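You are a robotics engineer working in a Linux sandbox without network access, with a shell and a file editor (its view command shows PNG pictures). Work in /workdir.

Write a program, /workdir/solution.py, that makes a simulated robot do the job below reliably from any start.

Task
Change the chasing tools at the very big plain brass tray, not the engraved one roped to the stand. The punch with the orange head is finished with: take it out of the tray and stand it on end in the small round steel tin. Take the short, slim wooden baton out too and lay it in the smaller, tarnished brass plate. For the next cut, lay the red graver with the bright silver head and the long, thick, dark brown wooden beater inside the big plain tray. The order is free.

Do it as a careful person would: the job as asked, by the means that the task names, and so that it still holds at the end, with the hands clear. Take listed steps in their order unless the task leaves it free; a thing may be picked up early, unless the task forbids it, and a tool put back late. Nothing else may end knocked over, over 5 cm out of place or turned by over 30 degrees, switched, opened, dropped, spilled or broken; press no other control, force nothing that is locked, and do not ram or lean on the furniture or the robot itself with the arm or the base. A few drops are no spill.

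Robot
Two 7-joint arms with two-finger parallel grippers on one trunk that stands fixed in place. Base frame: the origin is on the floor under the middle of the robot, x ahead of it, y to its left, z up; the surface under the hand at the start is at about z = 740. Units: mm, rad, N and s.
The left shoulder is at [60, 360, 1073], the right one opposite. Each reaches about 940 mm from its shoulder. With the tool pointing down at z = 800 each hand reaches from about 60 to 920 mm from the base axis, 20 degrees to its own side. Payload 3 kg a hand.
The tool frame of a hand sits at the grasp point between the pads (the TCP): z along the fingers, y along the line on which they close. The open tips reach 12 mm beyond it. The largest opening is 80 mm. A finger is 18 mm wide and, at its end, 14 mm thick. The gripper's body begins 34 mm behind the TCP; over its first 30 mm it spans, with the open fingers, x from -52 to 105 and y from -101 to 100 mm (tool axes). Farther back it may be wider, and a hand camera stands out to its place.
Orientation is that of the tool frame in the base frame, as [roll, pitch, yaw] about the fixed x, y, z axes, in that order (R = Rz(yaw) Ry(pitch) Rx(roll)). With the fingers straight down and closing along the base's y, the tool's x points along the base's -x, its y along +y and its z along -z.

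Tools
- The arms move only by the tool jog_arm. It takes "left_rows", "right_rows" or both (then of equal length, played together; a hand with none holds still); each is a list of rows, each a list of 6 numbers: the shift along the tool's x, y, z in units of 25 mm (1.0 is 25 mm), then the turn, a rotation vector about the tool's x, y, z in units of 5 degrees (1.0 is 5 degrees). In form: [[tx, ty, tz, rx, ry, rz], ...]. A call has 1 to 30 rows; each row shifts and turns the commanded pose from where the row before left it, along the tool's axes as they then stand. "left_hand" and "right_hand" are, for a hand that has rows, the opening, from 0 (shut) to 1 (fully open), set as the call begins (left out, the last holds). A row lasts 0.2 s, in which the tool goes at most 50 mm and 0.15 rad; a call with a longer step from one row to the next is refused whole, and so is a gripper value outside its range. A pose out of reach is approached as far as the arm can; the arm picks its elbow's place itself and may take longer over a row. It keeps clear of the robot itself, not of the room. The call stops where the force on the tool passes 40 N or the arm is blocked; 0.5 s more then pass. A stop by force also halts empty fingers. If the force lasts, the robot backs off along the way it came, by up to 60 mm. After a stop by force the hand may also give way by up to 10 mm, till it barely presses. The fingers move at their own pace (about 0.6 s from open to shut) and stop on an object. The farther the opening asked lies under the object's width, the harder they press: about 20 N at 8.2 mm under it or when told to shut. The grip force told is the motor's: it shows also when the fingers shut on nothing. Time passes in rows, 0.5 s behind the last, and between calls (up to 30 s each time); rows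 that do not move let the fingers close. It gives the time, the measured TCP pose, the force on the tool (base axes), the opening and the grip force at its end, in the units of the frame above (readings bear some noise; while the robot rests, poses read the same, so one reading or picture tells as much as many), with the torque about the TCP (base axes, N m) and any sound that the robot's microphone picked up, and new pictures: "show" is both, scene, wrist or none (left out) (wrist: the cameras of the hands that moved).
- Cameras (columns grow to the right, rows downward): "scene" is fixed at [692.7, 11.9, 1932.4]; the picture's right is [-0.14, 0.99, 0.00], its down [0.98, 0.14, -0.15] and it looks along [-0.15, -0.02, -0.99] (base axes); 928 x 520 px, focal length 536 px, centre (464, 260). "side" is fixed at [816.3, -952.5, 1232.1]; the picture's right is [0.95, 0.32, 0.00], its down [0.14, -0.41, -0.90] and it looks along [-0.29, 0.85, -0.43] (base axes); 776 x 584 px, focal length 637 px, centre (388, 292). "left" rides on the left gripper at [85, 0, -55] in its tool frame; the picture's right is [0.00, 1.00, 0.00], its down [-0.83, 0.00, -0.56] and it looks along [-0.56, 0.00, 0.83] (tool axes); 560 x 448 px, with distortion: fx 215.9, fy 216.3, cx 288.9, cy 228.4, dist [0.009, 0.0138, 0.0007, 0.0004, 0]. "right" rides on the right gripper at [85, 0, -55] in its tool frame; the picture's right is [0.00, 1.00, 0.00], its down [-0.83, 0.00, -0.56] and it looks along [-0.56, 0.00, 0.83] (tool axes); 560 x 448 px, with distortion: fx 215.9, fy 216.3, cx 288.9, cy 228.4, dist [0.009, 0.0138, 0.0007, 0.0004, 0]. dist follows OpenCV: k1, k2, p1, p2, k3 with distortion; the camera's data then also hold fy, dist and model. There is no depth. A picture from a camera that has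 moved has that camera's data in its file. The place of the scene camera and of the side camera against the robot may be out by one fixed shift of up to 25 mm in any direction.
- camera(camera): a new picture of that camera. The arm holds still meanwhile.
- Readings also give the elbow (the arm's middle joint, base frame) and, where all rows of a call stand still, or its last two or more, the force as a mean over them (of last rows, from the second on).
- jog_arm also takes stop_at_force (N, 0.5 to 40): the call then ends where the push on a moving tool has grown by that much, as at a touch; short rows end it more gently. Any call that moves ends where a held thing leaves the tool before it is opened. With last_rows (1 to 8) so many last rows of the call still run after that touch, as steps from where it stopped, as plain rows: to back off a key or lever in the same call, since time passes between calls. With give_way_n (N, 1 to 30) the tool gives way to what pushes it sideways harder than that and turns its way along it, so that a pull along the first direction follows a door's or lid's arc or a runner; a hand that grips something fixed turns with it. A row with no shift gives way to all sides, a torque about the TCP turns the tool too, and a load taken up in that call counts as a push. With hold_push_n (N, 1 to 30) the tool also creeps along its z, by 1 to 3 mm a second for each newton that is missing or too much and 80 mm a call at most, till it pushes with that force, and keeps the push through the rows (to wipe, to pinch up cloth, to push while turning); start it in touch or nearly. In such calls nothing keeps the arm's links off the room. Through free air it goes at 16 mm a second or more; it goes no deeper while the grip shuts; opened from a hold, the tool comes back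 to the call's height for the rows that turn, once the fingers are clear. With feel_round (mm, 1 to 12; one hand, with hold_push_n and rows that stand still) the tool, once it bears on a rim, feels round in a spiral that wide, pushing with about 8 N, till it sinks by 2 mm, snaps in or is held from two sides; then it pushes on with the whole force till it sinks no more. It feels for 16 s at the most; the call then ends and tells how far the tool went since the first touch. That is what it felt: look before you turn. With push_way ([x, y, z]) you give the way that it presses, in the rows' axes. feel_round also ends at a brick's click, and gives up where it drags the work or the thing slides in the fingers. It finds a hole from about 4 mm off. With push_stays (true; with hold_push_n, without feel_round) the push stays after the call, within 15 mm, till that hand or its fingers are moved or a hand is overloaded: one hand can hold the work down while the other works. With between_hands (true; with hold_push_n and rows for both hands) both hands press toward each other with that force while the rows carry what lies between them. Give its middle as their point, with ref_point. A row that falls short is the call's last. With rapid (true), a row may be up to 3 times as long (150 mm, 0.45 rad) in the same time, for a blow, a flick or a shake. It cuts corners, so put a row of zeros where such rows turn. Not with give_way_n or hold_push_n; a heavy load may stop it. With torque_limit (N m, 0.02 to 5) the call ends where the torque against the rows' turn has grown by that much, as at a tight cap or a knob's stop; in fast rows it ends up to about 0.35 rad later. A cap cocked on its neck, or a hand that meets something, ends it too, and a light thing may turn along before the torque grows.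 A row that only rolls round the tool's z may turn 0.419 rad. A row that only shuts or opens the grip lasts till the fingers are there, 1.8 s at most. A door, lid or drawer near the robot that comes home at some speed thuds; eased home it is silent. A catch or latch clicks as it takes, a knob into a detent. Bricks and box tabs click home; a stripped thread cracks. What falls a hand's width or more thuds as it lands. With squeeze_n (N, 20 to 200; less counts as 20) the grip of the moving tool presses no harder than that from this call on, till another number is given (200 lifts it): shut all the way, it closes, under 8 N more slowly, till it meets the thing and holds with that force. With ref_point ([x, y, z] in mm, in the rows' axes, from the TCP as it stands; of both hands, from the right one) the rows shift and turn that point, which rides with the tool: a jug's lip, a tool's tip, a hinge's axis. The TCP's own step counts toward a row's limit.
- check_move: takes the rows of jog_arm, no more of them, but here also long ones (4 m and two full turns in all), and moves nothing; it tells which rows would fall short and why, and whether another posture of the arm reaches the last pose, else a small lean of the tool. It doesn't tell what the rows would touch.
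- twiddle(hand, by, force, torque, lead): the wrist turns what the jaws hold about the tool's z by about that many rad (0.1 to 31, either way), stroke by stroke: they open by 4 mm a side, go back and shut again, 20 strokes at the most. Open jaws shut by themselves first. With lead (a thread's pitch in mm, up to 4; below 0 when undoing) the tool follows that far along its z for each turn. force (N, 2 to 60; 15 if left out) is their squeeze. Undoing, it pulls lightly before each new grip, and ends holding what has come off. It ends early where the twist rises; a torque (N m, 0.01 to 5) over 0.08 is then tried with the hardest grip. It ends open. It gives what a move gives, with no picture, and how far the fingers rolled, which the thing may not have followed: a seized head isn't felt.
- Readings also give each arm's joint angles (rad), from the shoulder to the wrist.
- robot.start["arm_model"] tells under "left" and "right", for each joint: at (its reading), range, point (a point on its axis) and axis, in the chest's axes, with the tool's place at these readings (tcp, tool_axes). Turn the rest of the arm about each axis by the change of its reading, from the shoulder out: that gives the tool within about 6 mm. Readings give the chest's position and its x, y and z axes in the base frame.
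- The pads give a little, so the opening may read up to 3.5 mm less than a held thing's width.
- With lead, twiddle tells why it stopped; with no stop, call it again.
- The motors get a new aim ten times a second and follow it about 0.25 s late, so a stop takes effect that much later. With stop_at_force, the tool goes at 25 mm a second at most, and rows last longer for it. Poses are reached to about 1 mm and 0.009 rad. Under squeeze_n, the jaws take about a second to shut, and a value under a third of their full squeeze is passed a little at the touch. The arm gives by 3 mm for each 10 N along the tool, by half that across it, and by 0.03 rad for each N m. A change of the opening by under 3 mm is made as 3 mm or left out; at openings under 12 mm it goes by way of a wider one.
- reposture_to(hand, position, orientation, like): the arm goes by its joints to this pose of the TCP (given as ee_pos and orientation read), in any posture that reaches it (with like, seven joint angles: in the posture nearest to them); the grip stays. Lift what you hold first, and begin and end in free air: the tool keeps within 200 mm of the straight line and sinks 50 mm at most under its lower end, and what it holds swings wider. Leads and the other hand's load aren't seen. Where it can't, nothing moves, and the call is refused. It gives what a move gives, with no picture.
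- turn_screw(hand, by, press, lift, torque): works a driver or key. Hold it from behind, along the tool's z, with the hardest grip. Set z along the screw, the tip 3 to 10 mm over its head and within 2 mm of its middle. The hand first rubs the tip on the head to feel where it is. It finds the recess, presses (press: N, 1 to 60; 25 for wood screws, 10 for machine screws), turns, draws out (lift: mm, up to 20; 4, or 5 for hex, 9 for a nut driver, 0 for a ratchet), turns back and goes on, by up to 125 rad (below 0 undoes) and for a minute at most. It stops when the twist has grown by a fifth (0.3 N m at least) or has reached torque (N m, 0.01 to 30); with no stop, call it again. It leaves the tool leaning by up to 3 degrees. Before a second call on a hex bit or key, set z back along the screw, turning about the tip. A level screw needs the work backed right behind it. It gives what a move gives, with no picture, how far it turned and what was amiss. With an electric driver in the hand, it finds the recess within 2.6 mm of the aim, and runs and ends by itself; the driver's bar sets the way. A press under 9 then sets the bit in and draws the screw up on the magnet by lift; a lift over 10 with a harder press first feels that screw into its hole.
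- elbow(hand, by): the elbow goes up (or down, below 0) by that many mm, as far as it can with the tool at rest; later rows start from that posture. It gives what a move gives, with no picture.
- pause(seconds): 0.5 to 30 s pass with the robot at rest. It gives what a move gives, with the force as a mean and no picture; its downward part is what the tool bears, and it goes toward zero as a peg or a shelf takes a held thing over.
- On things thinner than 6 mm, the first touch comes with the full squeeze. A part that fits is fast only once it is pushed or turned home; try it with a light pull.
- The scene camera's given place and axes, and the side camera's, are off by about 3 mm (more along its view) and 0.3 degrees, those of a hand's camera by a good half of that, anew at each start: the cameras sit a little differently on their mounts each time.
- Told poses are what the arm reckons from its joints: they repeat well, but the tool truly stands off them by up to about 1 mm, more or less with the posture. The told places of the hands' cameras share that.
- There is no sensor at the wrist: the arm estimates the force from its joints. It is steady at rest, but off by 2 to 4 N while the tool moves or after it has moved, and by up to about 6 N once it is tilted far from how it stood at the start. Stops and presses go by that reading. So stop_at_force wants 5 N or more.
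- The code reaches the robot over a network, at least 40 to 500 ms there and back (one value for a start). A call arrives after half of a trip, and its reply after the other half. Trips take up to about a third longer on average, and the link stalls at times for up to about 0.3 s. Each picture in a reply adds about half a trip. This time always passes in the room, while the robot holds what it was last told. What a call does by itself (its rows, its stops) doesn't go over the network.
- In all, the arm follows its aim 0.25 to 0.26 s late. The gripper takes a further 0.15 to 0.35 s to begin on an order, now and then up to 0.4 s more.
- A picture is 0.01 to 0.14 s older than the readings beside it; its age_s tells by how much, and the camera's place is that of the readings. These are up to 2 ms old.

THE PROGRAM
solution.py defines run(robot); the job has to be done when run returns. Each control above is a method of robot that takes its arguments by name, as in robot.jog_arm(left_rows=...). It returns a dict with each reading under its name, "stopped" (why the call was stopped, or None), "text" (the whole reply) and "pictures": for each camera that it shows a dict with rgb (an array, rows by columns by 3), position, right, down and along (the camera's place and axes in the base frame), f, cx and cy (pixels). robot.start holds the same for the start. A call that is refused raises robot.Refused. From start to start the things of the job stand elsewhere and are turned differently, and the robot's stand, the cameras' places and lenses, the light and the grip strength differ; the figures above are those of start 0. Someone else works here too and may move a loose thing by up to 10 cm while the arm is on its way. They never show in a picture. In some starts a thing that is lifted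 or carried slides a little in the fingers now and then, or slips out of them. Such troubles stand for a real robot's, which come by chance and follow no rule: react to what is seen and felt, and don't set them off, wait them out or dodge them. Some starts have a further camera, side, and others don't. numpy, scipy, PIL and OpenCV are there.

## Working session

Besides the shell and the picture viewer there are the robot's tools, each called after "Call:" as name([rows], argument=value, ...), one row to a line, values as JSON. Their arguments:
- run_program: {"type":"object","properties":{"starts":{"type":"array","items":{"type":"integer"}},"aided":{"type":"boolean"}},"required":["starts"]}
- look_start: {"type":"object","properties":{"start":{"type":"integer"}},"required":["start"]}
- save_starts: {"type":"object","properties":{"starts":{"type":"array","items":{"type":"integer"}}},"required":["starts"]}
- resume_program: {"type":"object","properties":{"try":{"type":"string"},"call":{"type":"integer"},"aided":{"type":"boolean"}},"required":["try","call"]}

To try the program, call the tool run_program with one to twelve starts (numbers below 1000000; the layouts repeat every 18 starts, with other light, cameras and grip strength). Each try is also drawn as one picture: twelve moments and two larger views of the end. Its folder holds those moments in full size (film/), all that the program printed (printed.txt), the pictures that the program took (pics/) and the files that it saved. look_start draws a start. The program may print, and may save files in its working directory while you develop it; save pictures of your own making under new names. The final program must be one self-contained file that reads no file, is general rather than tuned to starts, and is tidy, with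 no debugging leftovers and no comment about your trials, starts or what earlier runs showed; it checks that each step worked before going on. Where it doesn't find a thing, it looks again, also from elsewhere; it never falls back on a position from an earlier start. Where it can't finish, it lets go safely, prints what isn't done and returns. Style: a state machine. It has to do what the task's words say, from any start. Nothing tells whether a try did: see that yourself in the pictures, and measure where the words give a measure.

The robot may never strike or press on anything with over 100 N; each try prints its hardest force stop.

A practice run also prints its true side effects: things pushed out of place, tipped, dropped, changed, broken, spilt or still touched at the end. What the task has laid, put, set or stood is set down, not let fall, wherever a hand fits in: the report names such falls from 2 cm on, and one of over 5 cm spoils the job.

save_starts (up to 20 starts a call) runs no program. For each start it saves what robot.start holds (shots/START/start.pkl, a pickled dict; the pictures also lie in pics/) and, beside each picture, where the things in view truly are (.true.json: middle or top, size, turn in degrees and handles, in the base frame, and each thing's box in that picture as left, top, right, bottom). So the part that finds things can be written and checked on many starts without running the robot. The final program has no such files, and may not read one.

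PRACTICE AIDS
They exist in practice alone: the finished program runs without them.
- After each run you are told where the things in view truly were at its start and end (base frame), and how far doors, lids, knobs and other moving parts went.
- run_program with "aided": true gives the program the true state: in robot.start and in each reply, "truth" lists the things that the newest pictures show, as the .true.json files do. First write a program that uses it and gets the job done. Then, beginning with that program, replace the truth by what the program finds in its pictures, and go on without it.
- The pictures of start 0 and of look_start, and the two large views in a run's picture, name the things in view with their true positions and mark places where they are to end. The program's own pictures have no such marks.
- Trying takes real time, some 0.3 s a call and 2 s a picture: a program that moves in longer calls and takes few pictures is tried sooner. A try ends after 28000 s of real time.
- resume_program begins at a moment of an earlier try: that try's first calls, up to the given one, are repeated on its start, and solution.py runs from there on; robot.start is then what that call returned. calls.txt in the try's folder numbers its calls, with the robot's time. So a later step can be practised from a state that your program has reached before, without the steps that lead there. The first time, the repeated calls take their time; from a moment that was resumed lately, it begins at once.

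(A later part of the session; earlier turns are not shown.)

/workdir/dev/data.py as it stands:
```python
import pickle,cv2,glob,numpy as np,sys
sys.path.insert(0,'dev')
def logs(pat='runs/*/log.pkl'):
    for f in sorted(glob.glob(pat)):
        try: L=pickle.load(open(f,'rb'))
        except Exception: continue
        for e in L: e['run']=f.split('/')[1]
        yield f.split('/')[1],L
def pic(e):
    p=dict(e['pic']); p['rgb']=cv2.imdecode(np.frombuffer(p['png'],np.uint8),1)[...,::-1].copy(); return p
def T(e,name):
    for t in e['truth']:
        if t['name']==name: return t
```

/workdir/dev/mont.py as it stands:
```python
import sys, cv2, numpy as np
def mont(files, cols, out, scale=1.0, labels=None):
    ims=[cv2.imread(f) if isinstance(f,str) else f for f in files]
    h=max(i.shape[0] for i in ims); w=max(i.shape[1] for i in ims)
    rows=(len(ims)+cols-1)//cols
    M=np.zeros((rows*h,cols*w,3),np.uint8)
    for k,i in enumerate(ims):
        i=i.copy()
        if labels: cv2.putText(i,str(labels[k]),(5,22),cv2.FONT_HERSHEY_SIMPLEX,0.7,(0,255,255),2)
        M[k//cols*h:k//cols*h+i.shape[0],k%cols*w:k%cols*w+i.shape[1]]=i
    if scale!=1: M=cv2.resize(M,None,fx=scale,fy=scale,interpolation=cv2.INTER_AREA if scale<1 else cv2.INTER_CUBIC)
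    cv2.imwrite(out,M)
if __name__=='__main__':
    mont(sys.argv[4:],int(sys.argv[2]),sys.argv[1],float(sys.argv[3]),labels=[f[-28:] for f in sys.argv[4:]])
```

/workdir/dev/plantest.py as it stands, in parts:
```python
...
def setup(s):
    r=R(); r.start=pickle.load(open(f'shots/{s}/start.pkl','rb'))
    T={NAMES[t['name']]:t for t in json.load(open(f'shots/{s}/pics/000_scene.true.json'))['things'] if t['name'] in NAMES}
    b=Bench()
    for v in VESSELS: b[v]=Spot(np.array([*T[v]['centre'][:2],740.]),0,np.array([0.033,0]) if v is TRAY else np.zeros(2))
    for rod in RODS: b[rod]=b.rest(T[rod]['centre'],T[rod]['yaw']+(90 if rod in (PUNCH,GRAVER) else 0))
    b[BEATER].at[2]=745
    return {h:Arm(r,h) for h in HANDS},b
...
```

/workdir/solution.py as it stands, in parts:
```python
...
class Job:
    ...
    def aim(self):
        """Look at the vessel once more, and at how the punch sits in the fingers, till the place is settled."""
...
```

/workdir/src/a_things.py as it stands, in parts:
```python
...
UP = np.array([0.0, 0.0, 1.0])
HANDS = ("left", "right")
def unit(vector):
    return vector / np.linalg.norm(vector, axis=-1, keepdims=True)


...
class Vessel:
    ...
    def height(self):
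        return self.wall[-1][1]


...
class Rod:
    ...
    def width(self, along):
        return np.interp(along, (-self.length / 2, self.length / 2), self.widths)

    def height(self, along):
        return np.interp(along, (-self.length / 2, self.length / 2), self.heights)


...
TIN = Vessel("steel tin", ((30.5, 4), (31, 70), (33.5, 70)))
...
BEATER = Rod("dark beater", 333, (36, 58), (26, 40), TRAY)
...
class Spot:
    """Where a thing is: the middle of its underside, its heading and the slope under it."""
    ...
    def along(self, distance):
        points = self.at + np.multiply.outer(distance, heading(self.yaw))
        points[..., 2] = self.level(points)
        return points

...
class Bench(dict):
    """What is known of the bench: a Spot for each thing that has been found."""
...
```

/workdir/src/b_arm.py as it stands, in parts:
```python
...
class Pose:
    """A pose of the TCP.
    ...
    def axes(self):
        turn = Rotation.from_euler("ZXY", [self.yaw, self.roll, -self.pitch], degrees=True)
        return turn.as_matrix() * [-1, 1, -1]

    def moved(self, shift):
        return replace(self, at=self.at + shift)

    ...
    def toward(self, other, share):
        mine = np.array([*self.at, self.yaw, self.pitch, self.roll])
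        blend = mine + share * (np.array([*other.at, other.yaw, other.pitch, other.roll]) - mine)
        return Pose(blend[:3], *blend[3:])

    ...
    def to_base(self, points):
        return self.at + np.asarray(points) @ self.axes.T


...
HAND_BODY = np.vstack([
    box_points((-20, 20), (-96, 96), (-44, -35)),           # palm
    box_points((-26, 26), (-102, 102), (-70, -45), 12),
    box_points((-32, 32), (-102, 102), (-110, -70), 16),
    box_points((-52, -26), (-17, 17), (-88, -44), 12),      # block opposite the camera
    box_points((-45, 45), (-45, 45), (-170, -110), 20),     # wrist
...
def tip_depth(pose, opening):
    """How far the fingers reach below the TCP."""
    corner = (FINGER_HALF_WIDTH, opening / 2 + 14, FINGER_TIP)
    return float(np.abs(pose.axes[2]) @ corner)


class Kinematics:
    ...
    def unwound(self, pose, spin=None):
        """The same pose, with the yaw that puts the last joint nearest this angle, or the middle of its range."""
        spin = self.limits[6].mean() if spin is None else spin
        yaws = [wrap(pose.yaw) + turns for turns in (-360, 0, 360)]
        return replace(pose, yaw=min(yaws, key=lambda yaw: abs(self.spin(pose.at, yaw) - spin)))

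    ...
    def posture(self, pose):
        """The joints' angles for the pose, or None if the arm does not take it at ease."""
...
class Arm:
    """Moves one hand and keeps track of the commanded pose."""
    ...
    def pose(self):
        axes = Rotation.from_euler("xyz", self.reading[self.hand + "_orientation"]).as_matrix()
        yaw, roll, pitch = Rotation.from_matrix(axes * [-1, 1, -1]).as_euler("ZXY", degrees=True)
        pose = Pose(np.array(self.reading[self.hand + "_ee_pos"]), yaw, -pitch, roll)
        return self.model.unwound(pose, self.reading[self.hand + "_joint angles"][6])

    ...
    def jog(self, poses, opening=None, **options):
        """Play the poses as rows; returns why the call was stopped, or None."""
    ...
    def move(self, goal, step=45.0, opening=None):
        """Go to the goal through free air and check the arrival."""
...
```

```bash
cd /workdir; head -30 runs/020_start834820/trace.txt; cat dev/show.py; python3 dev/show.py 020_start834820 0 1 2 3
```

```text
[   0.0] SURVEY 
    look 0
    look 1
    look 2
    look 3
      tray   ok  sc 0.98 sh 1.00 oth 0.11 at [566.1 290.5 740. ] y0 slope [ 0.8 -0.1]
      plate  ok  sc 1.09 sh 1.00 oth 0.35 at [ 460.5 -343.   740. ] y0
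      tin    ok  sc 0.89 sh 1.00 oth 0.54 at [ 510.9 -116.   740. ] y0
      baton  ok  sc 1.09 sh 1.00 oth 0.65 at [561.  180.8 749.6] y2
      punch  LOW sc 1.00 sh 1.00 oth 0.82 at [487.  286.7 748.9] y-2
      beater ok  sc 1.07 sh 1.00 oth 0.63 at [829.1  15.  744. ] y34
      graver ok  sc 1.26 sh 1.00 oth 0.52 at [432.8 -77.8 744. ] y88
    look 4
    look 5
    look 6
    look 7
      tray   ok  sc 0.87 sh 1.00 oth 0.17 at [564.1 289.3 740. ] y0 slope [1.4 1.3]
      plate  ok  sc 1.06 sh 1.00 oth 0.38 at [ 457.3 -341.6  740. ] y0
      tin    ok  sc 0.93 sh 1.00 oth 0.44 at [ 509.  -116.2  740. ] y0
      baton  ok  sc 0.99 sh 1.00 oth 0.64 at [564.  181.3 748. ] y0
      punch  LOW sc 0.87 sh 1.00 oth 0.82 at [486.8 290.2 748.4] y6
      beater LOW sc 0.86 sh 1.00 oth 0.42 at [812.    5.2 744. ] y34
      graver ok  sc 1.26 sh 1.00 oth 0.58 at [429.5 -78.8 744. ] y91
[  58.3] CHOOSE 
[  58.3] APPROACH short baton right at [ 439.5  -60.  1099.5] y-20 p-20 w79.9
    look 8
      tin    ok  sc 0.91 sh 0.89 oth 0.28 at [ 511.5 -112.6  740. ] y0
      baton  ok  sc 1.23 sh 1.00 oth 0.77 at [561.  181.7 748.2] y1
    look 9
      baton  ok  sc 1.15 sh 1.00 oth 0.60 at [561.4 181.3 748.2] y-0
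from vis import *
from mont import mont
# show.py run idx... : draws truth-started fits
run=sys.argv[1]; L=next(logs(f'runs/{run}/log.pkl'))[1]
idx=[int(a) for a in sys.argv[2:]] or range(len(L))
ims=[pic(L[i])['rgb'][...,::-1] for i in idx]
mont(ims,4 if len(ims)>9 else 3 if len(ims)>4 else 2,'v/m.png',0.7 if len(ims)>9 else 1.0,[f"{i} {L[i]['state'][:5]} {(L[i]['rod'] or '')[-6:]}" for i in idx])
```

View /workdir/v/m.png

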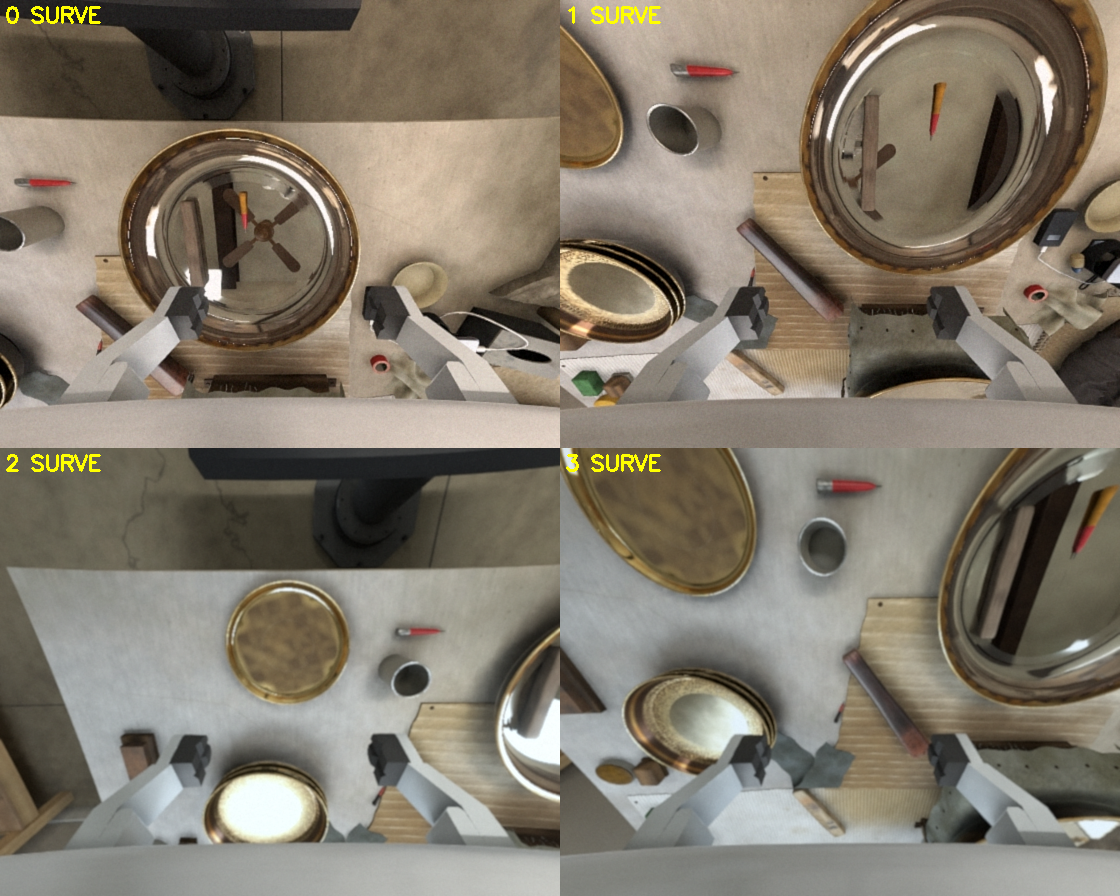

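```bash
cd /workdir; cat > dev/punchpics.py <<'EOF'
import sys
from vis import *
from mont import mont
ims=[];lab=[]
for run in sys.argv[1:]:
    L=next(logs(f'runs/{run}/log.pkl'))[1]
    I=[i for i,l in enumerate(L) if l['rod'] and 'punch' in l['rod'] and l['state'] in('AIM','CONFIRM')]
    for i in I[-2:]:
        im=pic(L[i])['rgb'][...,::-1]
        ims.append(np.ascontiguousarray(im[60:400,110:470])); lab.append(run[9:]+L[i]['state'])
mont(ims,4,'v/m.png',0.9,lab)
EOF
python3 dev/punchpics.py 020_start376951 020_start776845 020_start968127 020_start684702; grep -n "" runs/020_start376951/calls.txt | sed -n 38,58p
```

```text
38:38 86.6 s jog_arm
39:39 88.6 s jog_arm
40:40 92.3 s jog_arm
41:41 93.4 s jog_arm
42:42 95.6 s jog_arm
43:43 97.2 s jog_arm
44:44 99.1 s jog_arm
45:45 104.5 s jog_arm
46:46 104.7 s camera
47:47 107.5 s jog_arm
48:48 107.6 s camera
49:49 109.0 s jog_arm
50:50 114.3 s jog_arm
51:51 118.5 s jog_arm
52:52 120.7 s jog_arm
53:53 122.3 s jog_arm
54:54 123.6 s jog_arm
55:55 126.0 s jog_arm
56:56 126.1 s camera
57:57 127.9 s jog_arm
58:58 131.5 s reposture_to
```

View /workdir/v/m.png

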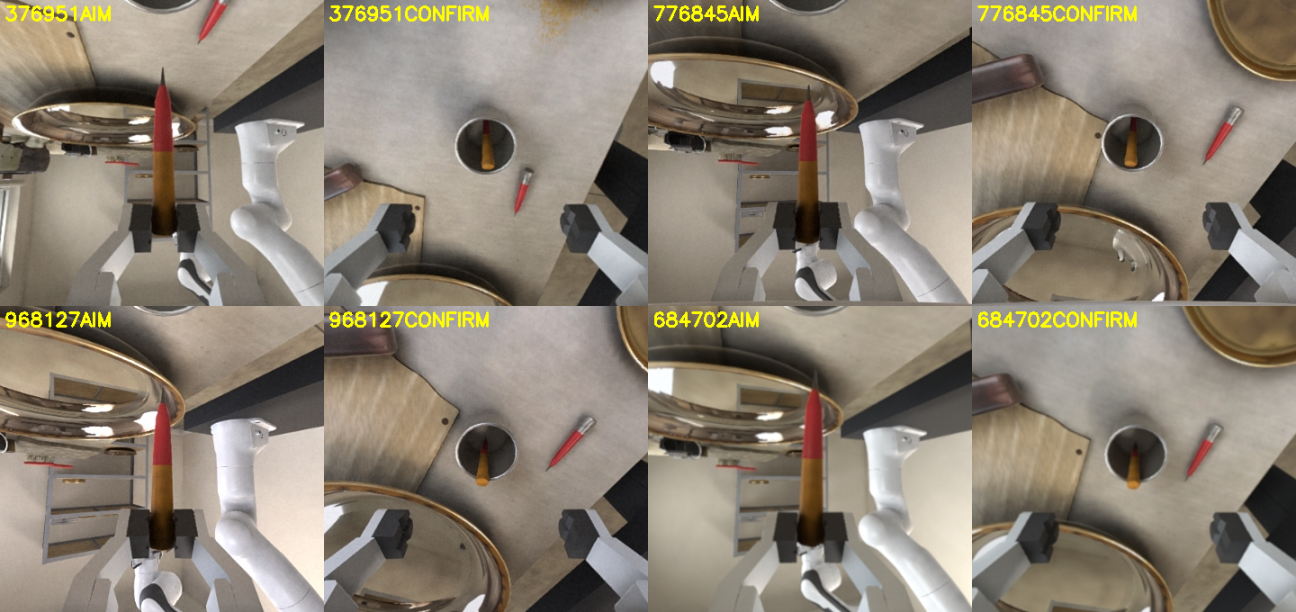

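```bash
cd /workdir; cat > dev/p1.py <<'EOF'

def run(robot):
    arm=Arm(robot,'right')
    def show(tag):
        r=arm.reading; c=robot.camera(camera='right')
        T={t['name']:t for t in (c.get('truth') or [])}
        t=T.get('orange-headed punch'); n=T.get('punch tin')
        print(tag,r['clock'],r['right_ee_pos'],'w',r['right_grip_width'],'F',r['right_force'],t and (t['centre'],t['tilt']),n and (n['centre'],n['tilt']))
    show('start')
    arm.jog([arm.aim]*2,arm.opening+5); show('open')
    for k in range(3): arm.jog([arm.aim]*2); show('wait')
    for k in range(4): arm.move(arm.aim.moved(10*unit(UP - arm.aim.axes[:, 2])),step=15); show('back')
    for k in range(2): arm.jog([arm.aim]*25); show('wait')
EOF
cat src/a_things.py src/b_arm.py dev/p1.py > solution.py
```

```text
(no output)
```

Call:
resume_program(try="020_start376951", call=51, aided=true)

```text
start 376951: the program ran to its end; ended at 141 s after 21 calls; force stops 0; side effects: none; picture: runs/021_start376951/film.png
truly, at the start (base frame, mm): orange-headed punch middle [488.0, 290.0, 751.0], turned -90.0 degrees; punch tin middle [507.0, -179.0, 775.0], turned -120.0 degrees; short wooden baton middle [560.0, 180.0, 760.0], turned 0.0 degrees; tarnished brass plate middle [450.0, -461.0, 751.0], turned 62.0 degrees; red graver middle [430.0, -79.0, 745.0], turned 0.0 degrees; big blank tray middle [564.0, 290.0, 775.0], turned -90.0 degrees; dark wooden beater middle [826.0, 11.0, 766.0], turned 35.0 degrees; black footed tray middle [846.0, -395.0, 799.0], turned 0.0 degrees; black footed tray middle [847.0, -392.0, 782.0], turned -45.0 degrees; black-headed punch middle [852.0, -106.0, 744.0], turned 70.0 degrees
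truly, at the end (base frame, mm): orange-headed punch middle [506.0, -182.0, 778.0], turned -173.0 degrees; punch tin middle [507.0, -179.0, 775.0], turned -120.0 degrees; short wooden baton middle [450.0, -461.0, 758.0], turned 0.0 degrees; tarnished brass plate middle [450.0, -461.0, 751.0], turned 62.0 degrees; red graver middle [430.0, -79.0, 745.0], turned 0.0 degrees; big blank tray middle [564.0, 290.0, 775.0], turned -90.0 degrees; dark wooden beater middle [826.0, 11.0, 766.0], turned 35.0 degrees; black-headed punch middle [852.0, -106.0, 744.0], turned 70.0 degrees; black footed tray middle [846.0, -395.0, 799.0], turned 0.0 degrees; black footed tray middle [847.0, -392.0, 782.0], turned -45.0 degrees; black footed tray middle [848.0, -390.0, 765.0], turned -90.0 degrees
start 118.5 [504.2, -169.8, 826.0] w 12.9 F [-1.1, -2.5, 3.1] ([504.0, -168.0, 786.0], 11) ([507.0, -179.0, 775.0], 0)
open 120.1 [504.2, -169.8, 826.0] w 17.7 F [-0.8, -2.1, 2.9] ([506.0, -182.0, 778.0], 39) ([507.0, -179.0, 775.0], 0)
wait 121.4 [504.2, -169.8, 826.0] w 17.7 F [-0.7, -2.1, 2.9] ([506.0, -182.0, 778.0], 39) ([507.0, -179.0, 775.0], 0)
wait 122.6 [504.2, -169.8, 826.0] w 17.7 F [-0.8, -2.1, 2.9] ([506.0, -182.0, 778.0], 39) ([507.0, -179.0, 775.0], 0)
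wait 123.8 [504.2, -169.8, 826.0] w 17.7 F [-0.7, -2.1, 2.9] ([506.0, -182.0, 778.0], 39) ([507.0, -179.0, 775.0], 0)
back 125.0 [504.4, -173.4, 835.1] w 17.7 F [-0.8, -1.5, -0.9] ([506.0, -182.0, 778.0], 39) ([507.0, -179.0, 775.0], 0)
back 126.3 [505.6, -177.4, 843.6] w 17.7 F [-1.6, -2.2, -0.7] ([506.0, -182.0, 778.0], 39) ([507.0, -179.0, 775.0], 0)
back 127.5 [505.9, -181.6, 853.2] w 17.7 F [-0.7, -1.1, -1.0] ([506.0, -182.0, 778.0], 39) ([507.0, -179.0, 775.0], 0)
back 128.8 [506.5, -185.2, 862.5] w 17.7 F [-0.4, -0.4, -0.8] ([506.0, -182.0, 778.0], 39) ([507.0, -179.0, 775.0], 0)
wait 134.6 [506.5, -185.0, 862.5] w 17.7 F [-0.5, -0.3, -0.8] ([506.0, -182.0, 778.0], 39) ([507.0, -179.0, 775.0], 0)
wait 140.4 [506.5, -185.0, 862.5] w 17.7 F [-0.5, -0.4, -0.8] ([506.0, -182.0, 778.0], 39) ([507.0, -179.0, 775.0], 0)
```

```bash
cd /workdir; cat > dev/p1.py <<'EOF'

def run(robot):
    arm=Arm(robot,'right')
    def show(tag):
        r=arm.reading; c=robot.camera(camera='right')
        T={t['name']:t for t in (c.get('truth') or [])}
        t=T.get('orange-headed punch'); n=T.get('punch tin')
        print(tag,r['clock'],r['right_ee_pos'],'w',r['right_grip_width'],'F',r['right_force'],t and (t['centre'],t['tilt']),n and (n['centre'],n['tilt']))
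    show('start')
    for k in range(3): arm.jog([arm.aim.moved(0.5*UP)]*2); show('lift')
    arm.jog([arm.aim]*2,arm.opening+5); show('open')
    for k in range(1): arm.jog([arm.aim]*2); show('wait')
EOF
cat src/a_things.py src/b_arm.py dev/p1.py > solution.py
```

```text
(no output)
```

Call:
resume_program(try="020_start376951", call=51, aided=true)

```text
start 376951: the program ran to its end; ended at 125 s after 11 calls; force stops 0; side effects: none; picture: runs/022_start376951/film.png
truly, at the start (base frame, mm): orange-headed punch middle [488.0, 290.0, 751.0], turned -90.0 degrees; punch tin middle [507.0, -179.0, 775.0], turned -120.0 degrees; short wooden baton middle [560.0, 180.0, 760.0], turned 0.0 degrees; tarnished brass plate middle [450.0, -461.0, 751.0], turned 62.0 degrees; red graver middle [430.0, -79.0, 745.0], turned 0.0 degrees; big blank tray middle [564.0, 290.0, 775.0], turned -90.0 degrees; dark wooden beater middle [826.0, 11.0, 766.0], turned 35.0 degrees; black footed tray middle [846.0, -395.0, 799.0], turned 0.0 degrees; black footed tray middle [847.0, -392.0, 782.0], turned -45.0 degrees; black-headed punch middle [852.0, -106.0, 744.0], turned 70.0 degrees
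truly, at the end (base frame, mm): orange-headed punch middle [502.0, -165.0, 785.0], turned 176.0 degrees; punch tin middle [507.0, -179.0, 775.0], turned -120.0 degrees; short wooden baton middle [450.0, -461.0, 758.0], turned 0.0 degrees; tarnished brass plate middle [450.0, -461.0, 751.0], turned 62.0 degrees; red graver middle [430.0, -79.0, 745.0], turned 0.0 degrees; big blank tray middle [564.0, 290.0, 775.0], turned -90.0 degrees; dark wooden beater middle [826.0, 11.0, 766.0], turned 35.0 degrees; black-headed punch middle [852.0, -106.0, 744.0], turned 70.0 degrees; black footed tray middle [846.0, -395.0, 799.0], turned 0.0 degrees; black footed tray middle [847.0, -392.0, 782.0], turned -45.0 degrees; black footed tray middle [848.0, -390.0, 765.0], turned -90.0 degrees
start 118.5 [504.2, -169.8, 826.0] w 12.9 F [-1.1, -2.5, 3.1] ([504.0, -168.0, 786.0], 11) ([507.0, -179.0, 775.0], 0)
lift 119.7 [504.2, -169.8, 826.0] w 12.9 F [-1.1, -2.4, 3.0] ([504.0, -168.0, 786.0], 11) ([507.0, -179.0, 775.0], 0)
lift 121.0 [503.9, -169.6, 826.7] w 12.9 F [-0.8, -1.9, 0.5] ([504.0, -168.0, 787.0], 11) ([507.0, -179.0, 775.0], 0)
lift 122.2 [503.9, -169.6, 826.7] w 12.9 F [-0.8, -1.8, 0.6] ([504.0, -168.0, 787.0], 11) ([507.0, -179.0, 775.0], 0)
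open 123.8 [503.8, -169.7, 827.1] w 17.7 F [-0.3, -1.4, 1.0] ([502.0, -165.0, 785.0], 18) ([507.0, -179.0, 775.0], 0)
wait 125.0 [503.8, -169.7, 827.1] w 17.7 F [-0.3, -1.3, 1.0] ([502.0, -165.0, 785.0], 18) ([507.0, -179.0, 775.0], 0)
```

```bash
cd /workdir; cat > dev/p1.py <<'EOF'

def run(robot):
    arm=Arm(robot,'right')
    def show(tag):
        r=arm.reading; c=robot.camera(camera='right')
        t=[t for t in (c.get('truth') or []) if t['name']=='dark wooden beater']
        rel=t and ((np.array(t[0]['centre'])-arm.pose.at).round(1),t[0]['yaw'],t[0]['tilt'])
        print(tag,r['clock'],r['right_ee_pos'],'w',r['right_grip_width'],'ff',r['right_finger_force'],'F',r['right_force'],'T',r['right_ft_torque'],r['stopped'],rel)
    show('start')
    try:
        goal=replace(arm.aim,at=np.array([574,296,897.3])); first=arm.aim
        for k in (1,2,3,4,5,6):
            arm.move(first.toward(goal,k/6),step=25); show(f'over{k}')
        for k in range(2): arm.jog([arm.aim]*15); show('still')
    except Trouble as e: print(e); show('trouble')
EOF
cat src/a_things.py src/b_arm.py dev/p1.py > solution.py
```

```text
(no output)
```

Call:
resume_program(try="017_start731245", call=68, aided=true)

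```text
start 731245: the program ran to its end; ended at 161 s after 17 calls; force stops 0; side effects: beater is still touched; picture: runs/023_start731245/film.png
truly, at the start (base frame, mm): orange-headed punch middle [488.0, 290.0, 751.0], turned -90.0 degrees; punch tin middle [507.0, -179.0, 775.0], turned -120.0 degrees; short wooden baton middle [560.0, 180.0, 760.0], turned 0.0 degrees; tarnished brass plate middle [450.0, -461.0, 751.0], turned 62.0 degrees; red graver middle [430.0, -79.0, 745.0], turned 0.0 degrees; big blank tray middle [564.0, 290.0, 775.0], turned -90.0 degrees; dark wooden beater middle [826.0, 11.0, 766.0], turned 35.0 degrees; black footed tray middle [846.0, -395.0, 799.0], turned 0.0 degrees; black footed tray middle [847.0, -392.0, 782.0], turned -45.0 degrees; black footed tray middle [848.0, -390.0, 765.0], turned -90.0 degrees
truly, at the end (base frame, mm): orange-headed punch middle [503.0, -164.0, 785.0], turned -171.0 degrees; punch tin middle [507.0, -179.0, 775.0], turned -120.0 degrees; short wooden baton middle [450.0, -464.0, 758.0], turned 0.0 degrees; tarnished brass plate middle [450.0, -461.0, 751.0], turned 62.0 degrees; red graver middle [430.0, -79.0, 745.0], turned 0.0 degrees; big blank tray middle [564.0, 290.0, 775.0], turned -90.0 degrees; dark wooden beater middle [567.0, 290.0, 895.0], turned 35.0 degrees; power bank middle [711.0, 586.0, 749.0], turned -180.0 degrees; power bank plug middle [761.0, 586.0, 749.0], turned -178.0 degrees; cream plastic dish middle [653.0, 673.0, 753.0], turned -90.0 degrees
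start 144.4 [693.9, -80.4, 896.5] w 48.3 ff 29.1 F [0.8, 2.1, -4.4] T [0.04, 0.06, 0.25] None (array([-7.9, -6.6, -3.5]), 35.0, 0)
over1 145.9 [674.3, -17.9, 896.9] w 48.3 ff 28.9 F [1.5, -2.0, -4.8] T [0.4, 0.08, 0.28] None (array([-8.3, -6.1, -2.9]), 35.0, 0)
over2 147.3 [654.4, 45.7, 897.1] w 48.3 ff 28.6 F [0.8, 0.5, -5.4] T [0.23, -0.04, 0.19] None (array([-7.4, -5.7, -3.1]), 35.0, 0)
over3 148.8 [635.1, 107.5, 897.4] w 48.3 ff 28.7 F [1.0, -0.2, -4.3] T [0.1, 0.03, 0.3] None (array([-8.1, -5.5, -3.4]), 35.0, 0)
over4 150.3 [614.7, 170.8, 897.0] w 48.3 ff 28.9 F [-0.3, 0.1, -4.4] T [0.16, -0.04, 0.12] None (array([-8.7, -5.8, -3. ]), 35.0, 0)
over5 151.7 [595.2, 232.7, 897.8] w 48.3 ff 28.4 F [1.1, 0.5, -4.1] T [0.07, 0.2, 0.09] None (array([-8.2, -5.7, -2.8]), 35.0, 0)
over6 153.2 [575.0, 295.6, 898.4] w 48.3 ff 29.1 F [0.0, -0.5, -2.4] T [0.44, 0.2, 0.12] None (array([-8. , -5.6, -3.4]), 35.0, 0)
still 156.9 [574.6, 295.5, 898.3] w 48.3 ff 29.0 F [0.9, 0.5, -2.5] T [0.27, 0.15, 0.14] None (array([-7.6, -5.5, -3.3]), 35.0, 0)
still 160.5 [574.6, 295.5, 898.2] w 48.3 ff 28.7 F [0.9, 0.5, -2.4] T [0.28, 0.17, 0.16] None (array([-7.6, -5.5, -3.2]), 35.0, 0)
```

```bash
cd /workdir; cat > dev/p1.py <<'EOF'

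def run(robot):
    arm=Arm(robot,'right')
    def show(tag):
        r=arm.reading; c=robot.camera(camera='right')
        print(tag,r['clock'],r['right_ee_pos'],'w',r['right_grip_width'],'ff',r['right_finger_force'],'F',r['right_force'],'T',r['right_ft_torque'],r['stopped'])
    show('start')
EOF
cat src/a_things.py src/b_arm.py dev/p1.py > solution.py
```

```text
(no output)
```

Call:
resume_program(try="017_start731245", call=68, aided=false)

```text
start 731245: the program ran to its end; ended at 145 s after 1 calls; force stops 0; side effects: beater is still touched; picture: runs/024_start731245/film.png
truly, at the start (base frame, mm): orange-headed punch middle [488.0, 290.0, 751.0], turned -90.0 degrees; punch tin middle [507.0, -179.0, 775.0], turned -120.0 degrees; short wooden baton middle [560.0, 180.0, 760.0], turned 0.0 degrees; tarnished brass plate middle [450.0, -461.0, 751.0], turned 62.0 degrees; red graver middle [430.0, -79.0, 745.0], turned 0.0 degrees; big blank tray middle [564.0, 290.0, 775.0], turned -90.0 degrees; dark wooden beater middle [826.0, 11.0, 766.0], turned 35.0 degrees; black footed tray middle [846.0, -395.0, 799.0], turned 0.0 degrees; black footed tray middle [847.0, -392.0, 782.0], turned -45.0 degrees; black footed tray middle [848.0, -390.0, 765.0], turned -90.0 degrees
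truly, at the end (base frame, mm): orange-headed punch middle [503.0, -164.0, 785.0], turned -171.0 degrees; punch tin middle [507.0, -179.0, 775.0], turned -120.0 degrees; short wooden baton middle [450.0, -464.0, 758.0], turned 0.0 degrees; tarnished brass plate middle [450.0, -461.0, 751.0], turned 62.0 degrees; red graver middle [430.0, -79.0, 745.0], turned 0.0 degrees; big blank tray middle [564.0, 290.0, 775.0], turned -90.0 degrees; dark wooden beater middle [686.0, -87.0, 893.0], turned 35.0 degrees; black-headed punch middle [852.0, -106.0, 744.0], turned 70.0 degrees; black footed tray middle [846.0, -395.0, 799.0], turned 0.0 degrees; black footed tray middle [847.0, -392.0, 782.0], turned -45.0 degrees; black footed tray middle [848.0, -390.0, 765.0], turned -90.0 degrees; grey buffing rag middle [1031.0, -206.0, 748.0], its own corners [[1003.0, -189.0, 741.0], [917.0, -350.0, 750.0], [984.0, -170.0, 744.0], [1009.0, -64.0, 747.0]], 88% lying open
start 144.4 [693.9, -80.4, 896.5] w 48.3 ff 29.1 F [0.8, 2.1, -4.4] T [0.04, 0.06, 0.25] None
```

```bash
cd /workdir; cat > dev/aimpics.py <<'EOF'
import sys
from vis import *
from mont import mont
ims=[];lab=[]
for run in sys.argv[2:]:
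    L=next(logs(f'runs/{run}/log.pkl'))[1]
    I=[i for i,l in enumerate(L) if l['rod'] and sys.argv[1] in l['rod'] and l['state'] in('AIM',)]
    for i in I[:1]:
        im=pic(L[i])['rgb'][...,::-1]
        ims.append(np.ascontiguousarray(im[:,130:450])); lab.append(run[9:]+' %.1f'%L[i]['opening'])
mont(ims,4,'v/m.png',1.0,lab)
EOF
python3 dev/aimpics.py beater 020_start834820 020_start376951 020_start989230 020_start556787;  for d in runs/020*; do echo -n "$d: "; grep -E "(CARRY|AIM|SET_DOWN|RECOVER) " $d/trace.txt | awk '{printf "%s ", $NF}'; grep -A1 "SET_DOWN" $d/trace.txt | grep "  left" | awk '{printf "%s ", $2}'; echo; done
```

```text
runs/020_start268853: w26.2 w26.2 w26.2 w12.8 w12.6 w12.6 w48.8 w48.8 w48.8 w12.2 w12.2 w12.2 3.2 -4.5 -0.3 -3.6 
runs/020_start376951: w26.1 w25.8 w25.8 w12.9 w12.9 w12.9 w48.0 w48.0 w48.0 w12.0 w12.0 w12.0 3.8 -3.2 -0.6 0.2 
runs/020_start556787: w25.9 w25.9 w25.5 w12.6 w12.6 w12.6 w48.1 w47.7 w47.7 w11.8 w11.8 w11.5 2.6 -1.9 4.6 1.3 
runs/020_start654159: w26.6 w26.6 w26.6 w12.9 w12.9 w12.9 w44.4 w44.4 w44.4 w12.2 w12.2 w12.2 0.8 1.8 3.7 0.4 
runs/020_start684702: w25.8 w25.8 w25.8 w12.8 w12.8 w12.8 w48.4 w48.4 w48.4 w11.9 w11.9 w11.9 3.3 -2.0 -0.8 -0.6 
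runs/020_start724985: w26.1 w26.1 w26.1 w12.9 w12.9 w12.9 w48.4 w48.4 w48.4 w11.7 w11.7 w11.7 7.0 0.1 0.0 -1.1 
runs/020_start776845: w26.2 w25.8 w25.8 w12.8 w12.8 w12.3 w48.3 w48.3 w48.3 w11.8 w11.8 w11.8 1.5 -4.1 -0.9 -2.8 
runs/020_start778820: w26.2 w26.2 w25.9 w12.8 w12.8 w12.8 w42.9 w42.9 w42.9 w11.8 w11.8 w11.8 1.0 -0.3 6.5 1.4 
runs/020_start834820: w26.6 w26.6 w26.3 w48.8 w48.8 w48.1 w10.7 w10.7 w10.7 -0.1 5.3 0.7 
runs/020_start883388: w26.0 w26.0 w26.0 w13.0 w13.0 w13.0 w48.0 w48.0 w48.0 w12.0 w12.0 w12.0 -0.2 -1.7 -0.8 1.7 
runs/020_start968127: w26.1 w26.1 w25.8 w12.6 w12.6 w12.3 w48.0 w48.0 w47.7 w12.0 w12.0 w12.0 0.4 -2.5 5.4 1.3 
runs/020_start989230: w26.6 w26.6 w26.6 w12.6 w12.6 w12.6 w48.3 w48.3 w48.3 w12.2 w12.2 w12.2 -0.3 -1.4 -1.3 0.1 
```

View /workdir/v/m.png

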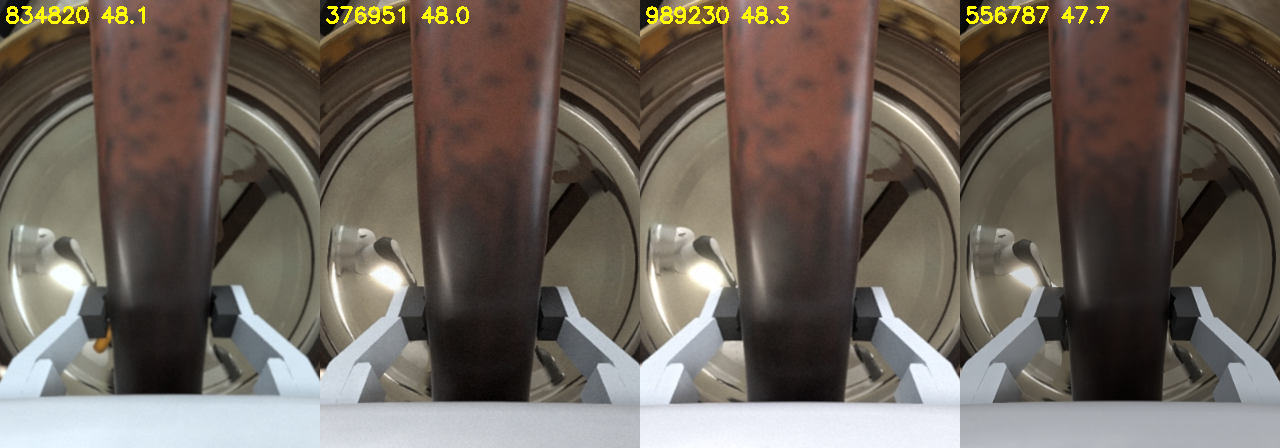

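```bash
cd /workdir; cat dev/plantest.py dev/vis.py dev/data.py; ls shots | head -40
```

```text
import sys, pickle, json, time
exec(''.join(open(f'src/{n}.py').read() for n in ('a_things','b_arm','d_plan')))
np.set_printoptions(precision=1, suppress=True)
NAMES={'orange-headed punch':PUNCH,'punch tin':TIN,'short wooden baton':BATON,'tarnished brass plate':PLATE,'red graver':GRAVER,'big blank tray':TRAY,'dark wooden beater':BEATER}
class R: pass
def setup(s):
    r=R(); r.start=pickle.load(open(f'shots/{s}/start.pkl','rb'))
    T={NAMES[t['name']]:t for t in json.load(open(f'shots/{s}/pics/000_scene.true.json'))['things'] if t['name'] in NAMES}
    b=Bench()
    for v in VESSELS: b[v]=Spot(np.array([*T[v]['centre'][:2],740.]),0,np.array([0.033,0]) if v is TRAY else np.zeros(2))
    for rod in RODS: b[rod]=b.rest(T[rod]['centre'],T[rod]['yaw']+(90 if rod in (PUNCH,GRAVER) else 0))
    b[BEATER].at[2]=745
    return {h:Arm(r,h) for h in HANDS},b
if __name__=='__main__':
  for s in range(18):
    arms,b=setup(s); P=Planner(arms,b); print('==',s)
    for rod in RODS:
        for k in range(2):
            t=time.time(); p=P.plan(rod)
            if p is None: print('  ',rod.name,'NONE',round(time.time()-t,1)); break
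            g=p.grasp
            print('   %-8s %-5s s%4d flip%4d p%4d r%3d sk%4d take y%5.0f | put %s y%5.0f p%3.0f  %s  %.1fs'%(rod.name.split()[-1],g.hand,g.along,g.flip,g.pitch,g.roll,g.skew,p.take.yaw,p.put.at,p.put.yaw,p.put.pitch,'STAGE' if p.stage else '',time.time()-t))
            if p.stage: b[rod]=p.stage; continue
            if rod is PUNCH: b[rod]=Spot(b[TIN].at+4*UP,on_end=True)
            else:
                yaw=p.put.yaw-g.flip; b[rod]=b.rest(p.put.at-g.along*heading(yaw),yaw)
            break
from data import *
import time
exec(''.join(open(f'src/{n}.py').read() for n in ('a_things','b_arm','c_vision','d_plan')))
np.set_printoptions(precision=2, suppress=True, linewidth=200)
cv2.setNumThreads(1)
NAMES={'orange-headed punch':PUNCH,'punch tin':TIN,'short wooden baton':BATON,'tarnished brass plate':PLATE,'red graver':GRAVER,'big blank tray':TRAY,'dark wooden beater':BEATER}
TN={v:k for k,v in NAMES.items()}; BYNAME={t.name:t for t in VESSELS+RODS}
CAST={}
def view(e,masked=True):
    k=(e['run'],e['hand'])
    if k not in CAST: CAST[k]=colour_cast({'rgb':cv2.imread(f"runs/{e['run']}/pics/000_{e['hand']}.png")[...,::-1]})
    h=e['hold'] and Hold(BYNAME[e['hold'][0]],None,*e['hold'][1:])
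    v=View(pic(e),CAST[k],Pose(*e['pose']),e['opening'])
    return v.past(h) if h and masked else v
def truth_bench(es):
    b=Bench()
    for e in es:
        for t in e['truth']:
            th=NAMES.get(t['name'])
            if th in VESSELS: b[th]=Spot(np.array([*t['centre'][:2],740.]),0,np.array([0.033,0]) if th is TRAY else np.zeros(2))
    return b
def err(th,spot,t):
    d=spot.at[:2]-t['centre'][:2]
    if th in VESSELS: return np.r_[d,0]
    y=t['yaw']+(90 if th in (PUNCH,GRAVER) else 0)
    return np.array([d@heading(y)[:2],d@heading(y+90)[:2],wrap(2*(spot.yaw-y))/2 if th is BATON else wrap(spot.yaw-y)])
def groups(L):
    """(views' entries, things to find, near?) as the job would ask"""
    i=0
    while i<len(L):
        e=L[i]
        if e['state']=='SURVEY':
            yield i,L[i:i+4],[t for t in VESSELS+RODS],False; i+=4; continue
        rod=BYNAME[e['rod']]
        yield i,[e],([rod.home] if e['state']=='CARRY' else [rod]),True
        i+=1
def draw(v,e,items):
    im=pic(e)['rgb'][...,::-1].copy(); im[v.clear==0]//=2
    im=cv2.resize(im,None,fx=2,fy=2,interpolation=cv2.INTER_CUBIC)
    for th,s,c in items:
        P=placed(PATTERNS[th].outline,np.array([[*s.at,s.yaw,*s.slope]]))[0]
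        for u in v.project(P): cv2.circle(im,tuple(int(x) for x in np.clip(u*2+1,-99,9999)),1,c,-1)
    return im
def evalrun(a):
    run,L,only=a; out=[]
    for i,es,things,near in groups(L):
        things=[t for t in things if not only or t.name.split()[-1] in only]
        if not things: continue
        vs=[view(e) for e in es]; b=truth_bench(L[:i+len(es)])
        for th in things:
            t=next((T(e,TN[th]) for e in es[::-1] if T(e,TN[th])),None)
            if t is None: continue
            if th is PUNCH and t['tilt']<60:
                out.append((th.name+' up',es[0]['state'],run,i,np.zeros(3),float(stands_in_tin(vs,b[TIN])),1,0,0,0,np.zeros(2))); continue
            t0=time.time(); n=None
            if near: n=b[th] if th in VESSELS else Spot(np.array([*t['centre'][:2],740.])+[20,-30,0])
            S=sightings(th,vs,b,n); sc,sh,sp=S[0]
            other=[s[0] for s in S if s[1]>0.4 and apart(s[2].at,t['centre'])>25]
            flip=[s[0] for s in S if apart(s[2].at,t['centre'])<25 and abs(wrap(s[2].yaw-sp.yaw))>90]
            out.append((th.name,es[0]['state'],run,i,err(th,sp,t),sc,sh,max(other,default=0),max(flip,default=0),time.time()-t0,np.r_[sp.slope*100] if th is TRAY else np.array([sp.at[2]-740,stands_in_tin(vs,b[TIN]) if th is PUNCH else 0])))
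    return out
if __name__=='__main__':
    from multiprocessing import Pool
    pat=sys.argv[1]; only=sys.argv[2:]
    with Pool(2) as p: R=sum(p.map(evalrun,[(r,L,only) for r,L in logs(f'runs/{pat}/log.pkl')],1),[])
    pickle.dump(R,open('v/R.pkl','wb'))
    for key in sorted({r[:2] for r in R}):
        rs=[r for r in R if r[:2]==key]; E=np.array([r[4] for r in rs]); ok=(np.abs(E[:,:2]).max(1)<12)&(np.abs(E[:,2])<15)
        g=[r for r,o in zip(rs,ok) if o] or rs; A=np.array([r[5:10] for r in g],float); Eg=np.array([r[4] for r in g]); X=np.array([r[10] for r in g])
        print(f"{key[0][-10:]:10s} {key[1][:5]} n{len(rs):3d} bad{(~ok).sum():2d} err {Eg.mean(0).round(1)} sd {Eg.std(0).round(1)} max {np.abs(Eg).max(0).round(1)} sc {A[:,0].min():.2f}/{np.median(A[:,0]):.2f} sh {A[:,1].min():.2f} oth {A[:,2].max():.2f} flipgap {(A[:,0]-A[:,3]).min():.2f} t {A[:,4].mean():.1f} x {X.mean(0).round(1)}{X.std(0).round(1)}")
        for r in [r for r,o in zip(rs,ok) if not o][:3]: print('       ',r[2],r[3],r[4].round(0),'sc %.2f sh %.2f'%r[5:7])
import pickle,cv2,glob,numpy as np,sys
sys.path.insert(0,'dev')
def logs(pat='runs/*/log.pkl'):
    for f in sorted(glob.glob(pat)):
        try: L=pickle.load(open(f,'rb'))
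        except Exception: continue
        for e in L: e['run']=f.split('/')[1]
        yield f.split('/')[1],L
def pic(e):
    p=dict(e['pic']); p['rgb']=cv2.imdecode(np.frombuffer(p['png'],np.uint8),1)[...,::-1].copy(); return p
def T(e,name):
    for t in e['truth']:
        if t['name']==name: return t
0
1
10
11
12
13
14
15
16
17
2
3
4
5
6
7
8
9
```

```bash
cd /workdir; cat > dev/gap.py <<'EOF'
exec(''.join(open(f'src/{n}.py').read() for n in ('a_things','b_arm','d_plan')))
b=Bench(); b[BEATER]=Spot(np.array([0,0,744.]))
for s in (30,10,-20,-50,-90):
  out=[]
  for flip,p in ((180,-15),(180,-18),(180,-22),(180,-25),(180,-28),(180,-31),(0,18),(0,0)):
    pose=Pose(b[BEATER].along(s),flip,p); pose=pose.moved((tip_depth(pose,80)+1)*UP)
    P=pose.to_base(HAND_BODY); along=P[:,0]; m=(np.abs(P[:,1])<BEATER.width(along)/2)&(np.abs(along)<167)
    out.append(f"{p}:{(P[m,2]-744-BEATER.height(along[m])).min():5.1f}")
  print(s,*out)
EOF
python3 dev/gap.py; python3 dev/plantest.py | grep -E "==|baton|beater" | paste - - - | cut -c1-70,100-175
```

```text
30 -15: 10.5 -18:  9.3 -22:  5.3 -25:  2.1 -28: -1.2 -31: -4.6 18:  2.2 0: 12.9
10 -15: 11.3 -18: 10.1 -22:  6.1 -25:  2.9 -28: -0.4 -31: -3.7 18:  3.1 0: 13.7
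-20 -15: 12.6 -18: 11.4 -22:  7.4 -25:  4.2 -28:  0.9 -31: -2.5 18:  4.3 0: 15.0
-50 -15: 13.8 -18: 12.7 -22:  8.6 -25:  5.4 -28:  2.2 -31: -1.2 18:  5.6 0: 16.3
-90 -15: 15.5 -18: 14.3 -22: 10.3 -25:  7.1 -28:  3.8 -31:  0.5 18: 14.3 0: 17.9
== 0	   baton    right s   0 flip   0 p   0 r -6 sk   0 take y    0 | 0 p  0    0.0s	   beater   right s  10 flip 180 p -31 r  0 sk   0 take y  21
== 1	   baton    left  s   0 flip   0 p   0 r -6 sk   0 take y    0 | 0 p  0    0.7s	   beater   left  s  10 flip 180 p -31 r  0 sk   0 take y -14
== 2	   baton    right s   0 flip   0 p   0 r -6 sk   0 take y    0 | 0 p  0    0.0s	   beater   left  s  10 flip 180 p -31 r  0 sk   0 take y -14
== 3	   baton    right s   0 flip   0 p   0 r -6 sk   0 take y    0 | 0 p  0    0.0s	   beater   right s -30 flip 180 p -31 r  0 sk   0 take y  21
== 4	   baton    right s   0 flip   0 p   0 r -6 sk   0 take y    0 | 0 p  0    0.0s	   beater   right s  10 flip 180 p -31 r  0 sk   0 take y  21
== 5	   baton    right s   0 flip   0 p   0 r -6 sk   0 take y    0 | 0 p  0    0.0s	   beater   left  s  10 flip 180 p -31 r  0 sk   0 take y -14
== 6	   baton    right s   0 flip   0 p   0 r -6 sk   0 take y    0 | 0 p  0    0.0s	   beater   left  s  10 flip 180 p -31 r  0 sk   0 take y -14
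== 7	   baton    left  s   0 flip   0 p   0 r -6 sk   0 take y    0 | 0 p  0    0.0s	   beater   left  s  10 flip 180 p -31 r  0 sk   0 take y -14
== 8	   baton    right s   0 flip   0 p   0 r -6 sk   0 take y    0 | 0 p  0    0.0s	   beater   right s  10 flip 180 p -31 r  0 sk   0 take y  21
== 9	   baton    right s   0 flip   0 p   0 r -6 sk   0 take y    0 | 0 p  0    0.0s	   beater   left  s  10 flip 180 p -31 r  0 sk   0 take y -14
== 10	   baton    left  s   0 flip   0 p   0 r -6 sk   0 take y    0 | 0 p  0    0.0s	   beater   left  s  10 flip 180 p -31 r  0 sk   0 take y -1
== 11	   baton    right s   0 flip   0 p   0 r -6 sk   0 take y    0 | 0 p  0    0.0s	   beater   right s  10 flip 180 p -31 r  0 sk   0 take y  2
== 12	   baton    right s   0 flip   0 p   0 r -6 sk   0 take y    0 | 0 p  0    0.0s	   beater   right s  10 flip 180 p -31 r  0 sk   0 take y  2
== 13	   baton    right s   0 flip   0 p   0 r -6 sk   0 take y    0 | 0 p  0    0.0s	   beater   right s  10 flip 180 p -31 r  0 sk   0 take y  2
== 14	   baton    left  s   0 flip   0 p   0 r -6 sk   0 take y    0 | 0 p  0    0.0s	   beater   left  s -70 flip 180 p -31 r  0 sk   0 take y -1
== 15	   baton    left  s   0 flip   0 p   0 r -6 sk   0 take y    0 | 0 p  0    0.0s	   beater   left  s  10 flip 180 p -31 r  0 sk   0 take y -1
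== 16	   baton    right s   0 flip   0 p   0 r -6 sk   0 take y    0 | 0 p  0    0.0s	   beater   right s  10 flip 180 p -31 r  0 sk   0 take y  2
== 17	   baton    right s   0 flip   0 p   0 r -6 sk   0 take y    0 | 0 p  0    0.0s	   beater   right s  10 flip 180 p -31 r  0 sk   0 take y  2
```

```bash
cd /workdir; cat > dev/reach.py <<'EOF'
import sys; sys.path.insert(0,'dev')
from plantest import *
for n in range(18):
    arms,b=setup(n); out=[]
    for p,rise in ((-22,0),(-26,4),(-31,9)):
        best=None
        for s in range(30,-141,-10):
            for h in HANDS:
                pose=Pose(b[BEATER].along(s),b[BEATER].yaw+180,p); pose=arms[h].model.unwound(pose.moved((tip_depth(pose,80)+1+rise)*UP))
                if best is None and arms[h].model.posture(pose) is not None: best=(h[0],s)
        out.append(best)
    print(n,b[BEATER].at,out,b[TIN].at[:2]-b[BEATER].at[:2])
EOF
python3 dev/reach.py
```

```text
0 [826. -39. 745.] [('r', 20), ('r', 30), ('r', 30)] [-298.  -83.]
1 [776. -39. 745.] [('r', 30), ('r', 30), ('r', 30)] [-271.  -62.]
2 [776.  11. 745.] [('l', 30), ('l', 30), ('l', 30)] [-317.  -74.]
3 [876.  11. 745.] [('r', -50), ('r', -40), ('r', -30)] [-219.  -91.]
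4 [826.  11. 745.] [('r', 0), ('r', 10), ('r', 20)] [-311.  -35.]
5 [776.  61. 745.] [('l', 30), ('l', 30), ('l', 30)] [-260.  -91.]
6 [776. -39. 745.] [('r', 30), ('r', 30), ('r', 30)] [-294.  -76.]
7 [826.  61. 745.] [('l', 0), ('l', 10), ('l', 20)] [-308.  -22.]
8 [826.  11. 745.] [('r', 0), ('r', 10), ('r', 20)] [-335.  -31.]
9 [826.  61. 745.] [('l', 0), ('l', 10), ('l', 20)] [-278.  -70.]
10 [826. 111. 745.] [('l', 30), ('l', 30), ('l', 30)] [-310.  -12.]
11 [826.  11. 745.] [('r', 0), ('r', 10), ('r', 20)] [-305.  -59.]
12 [826. -39. 745.] [('r', 20), ('r', 30), ('r', 30)] [-312.  -76.]
13 [826.  11. 745.] [('r', 0), ('r', 10), ('r', 20)] [-319. -190.]
14 [876.  61. 745.] [('r', -70), ('r', -60), ('r', -50)] [-324.  -78.]
15 [826.  61. 745.] [('l', 0), ('l', 10), ('l', 20)] [-287.  -45.]
16 [826.  11. 745.] [('r', 0), ('r', 10), ('r', 20)] [-317. -129.]
17 [826. -39. 745.] [('r', 20), ('r', 30), ('r', 30)] [-282.  -29.]
```

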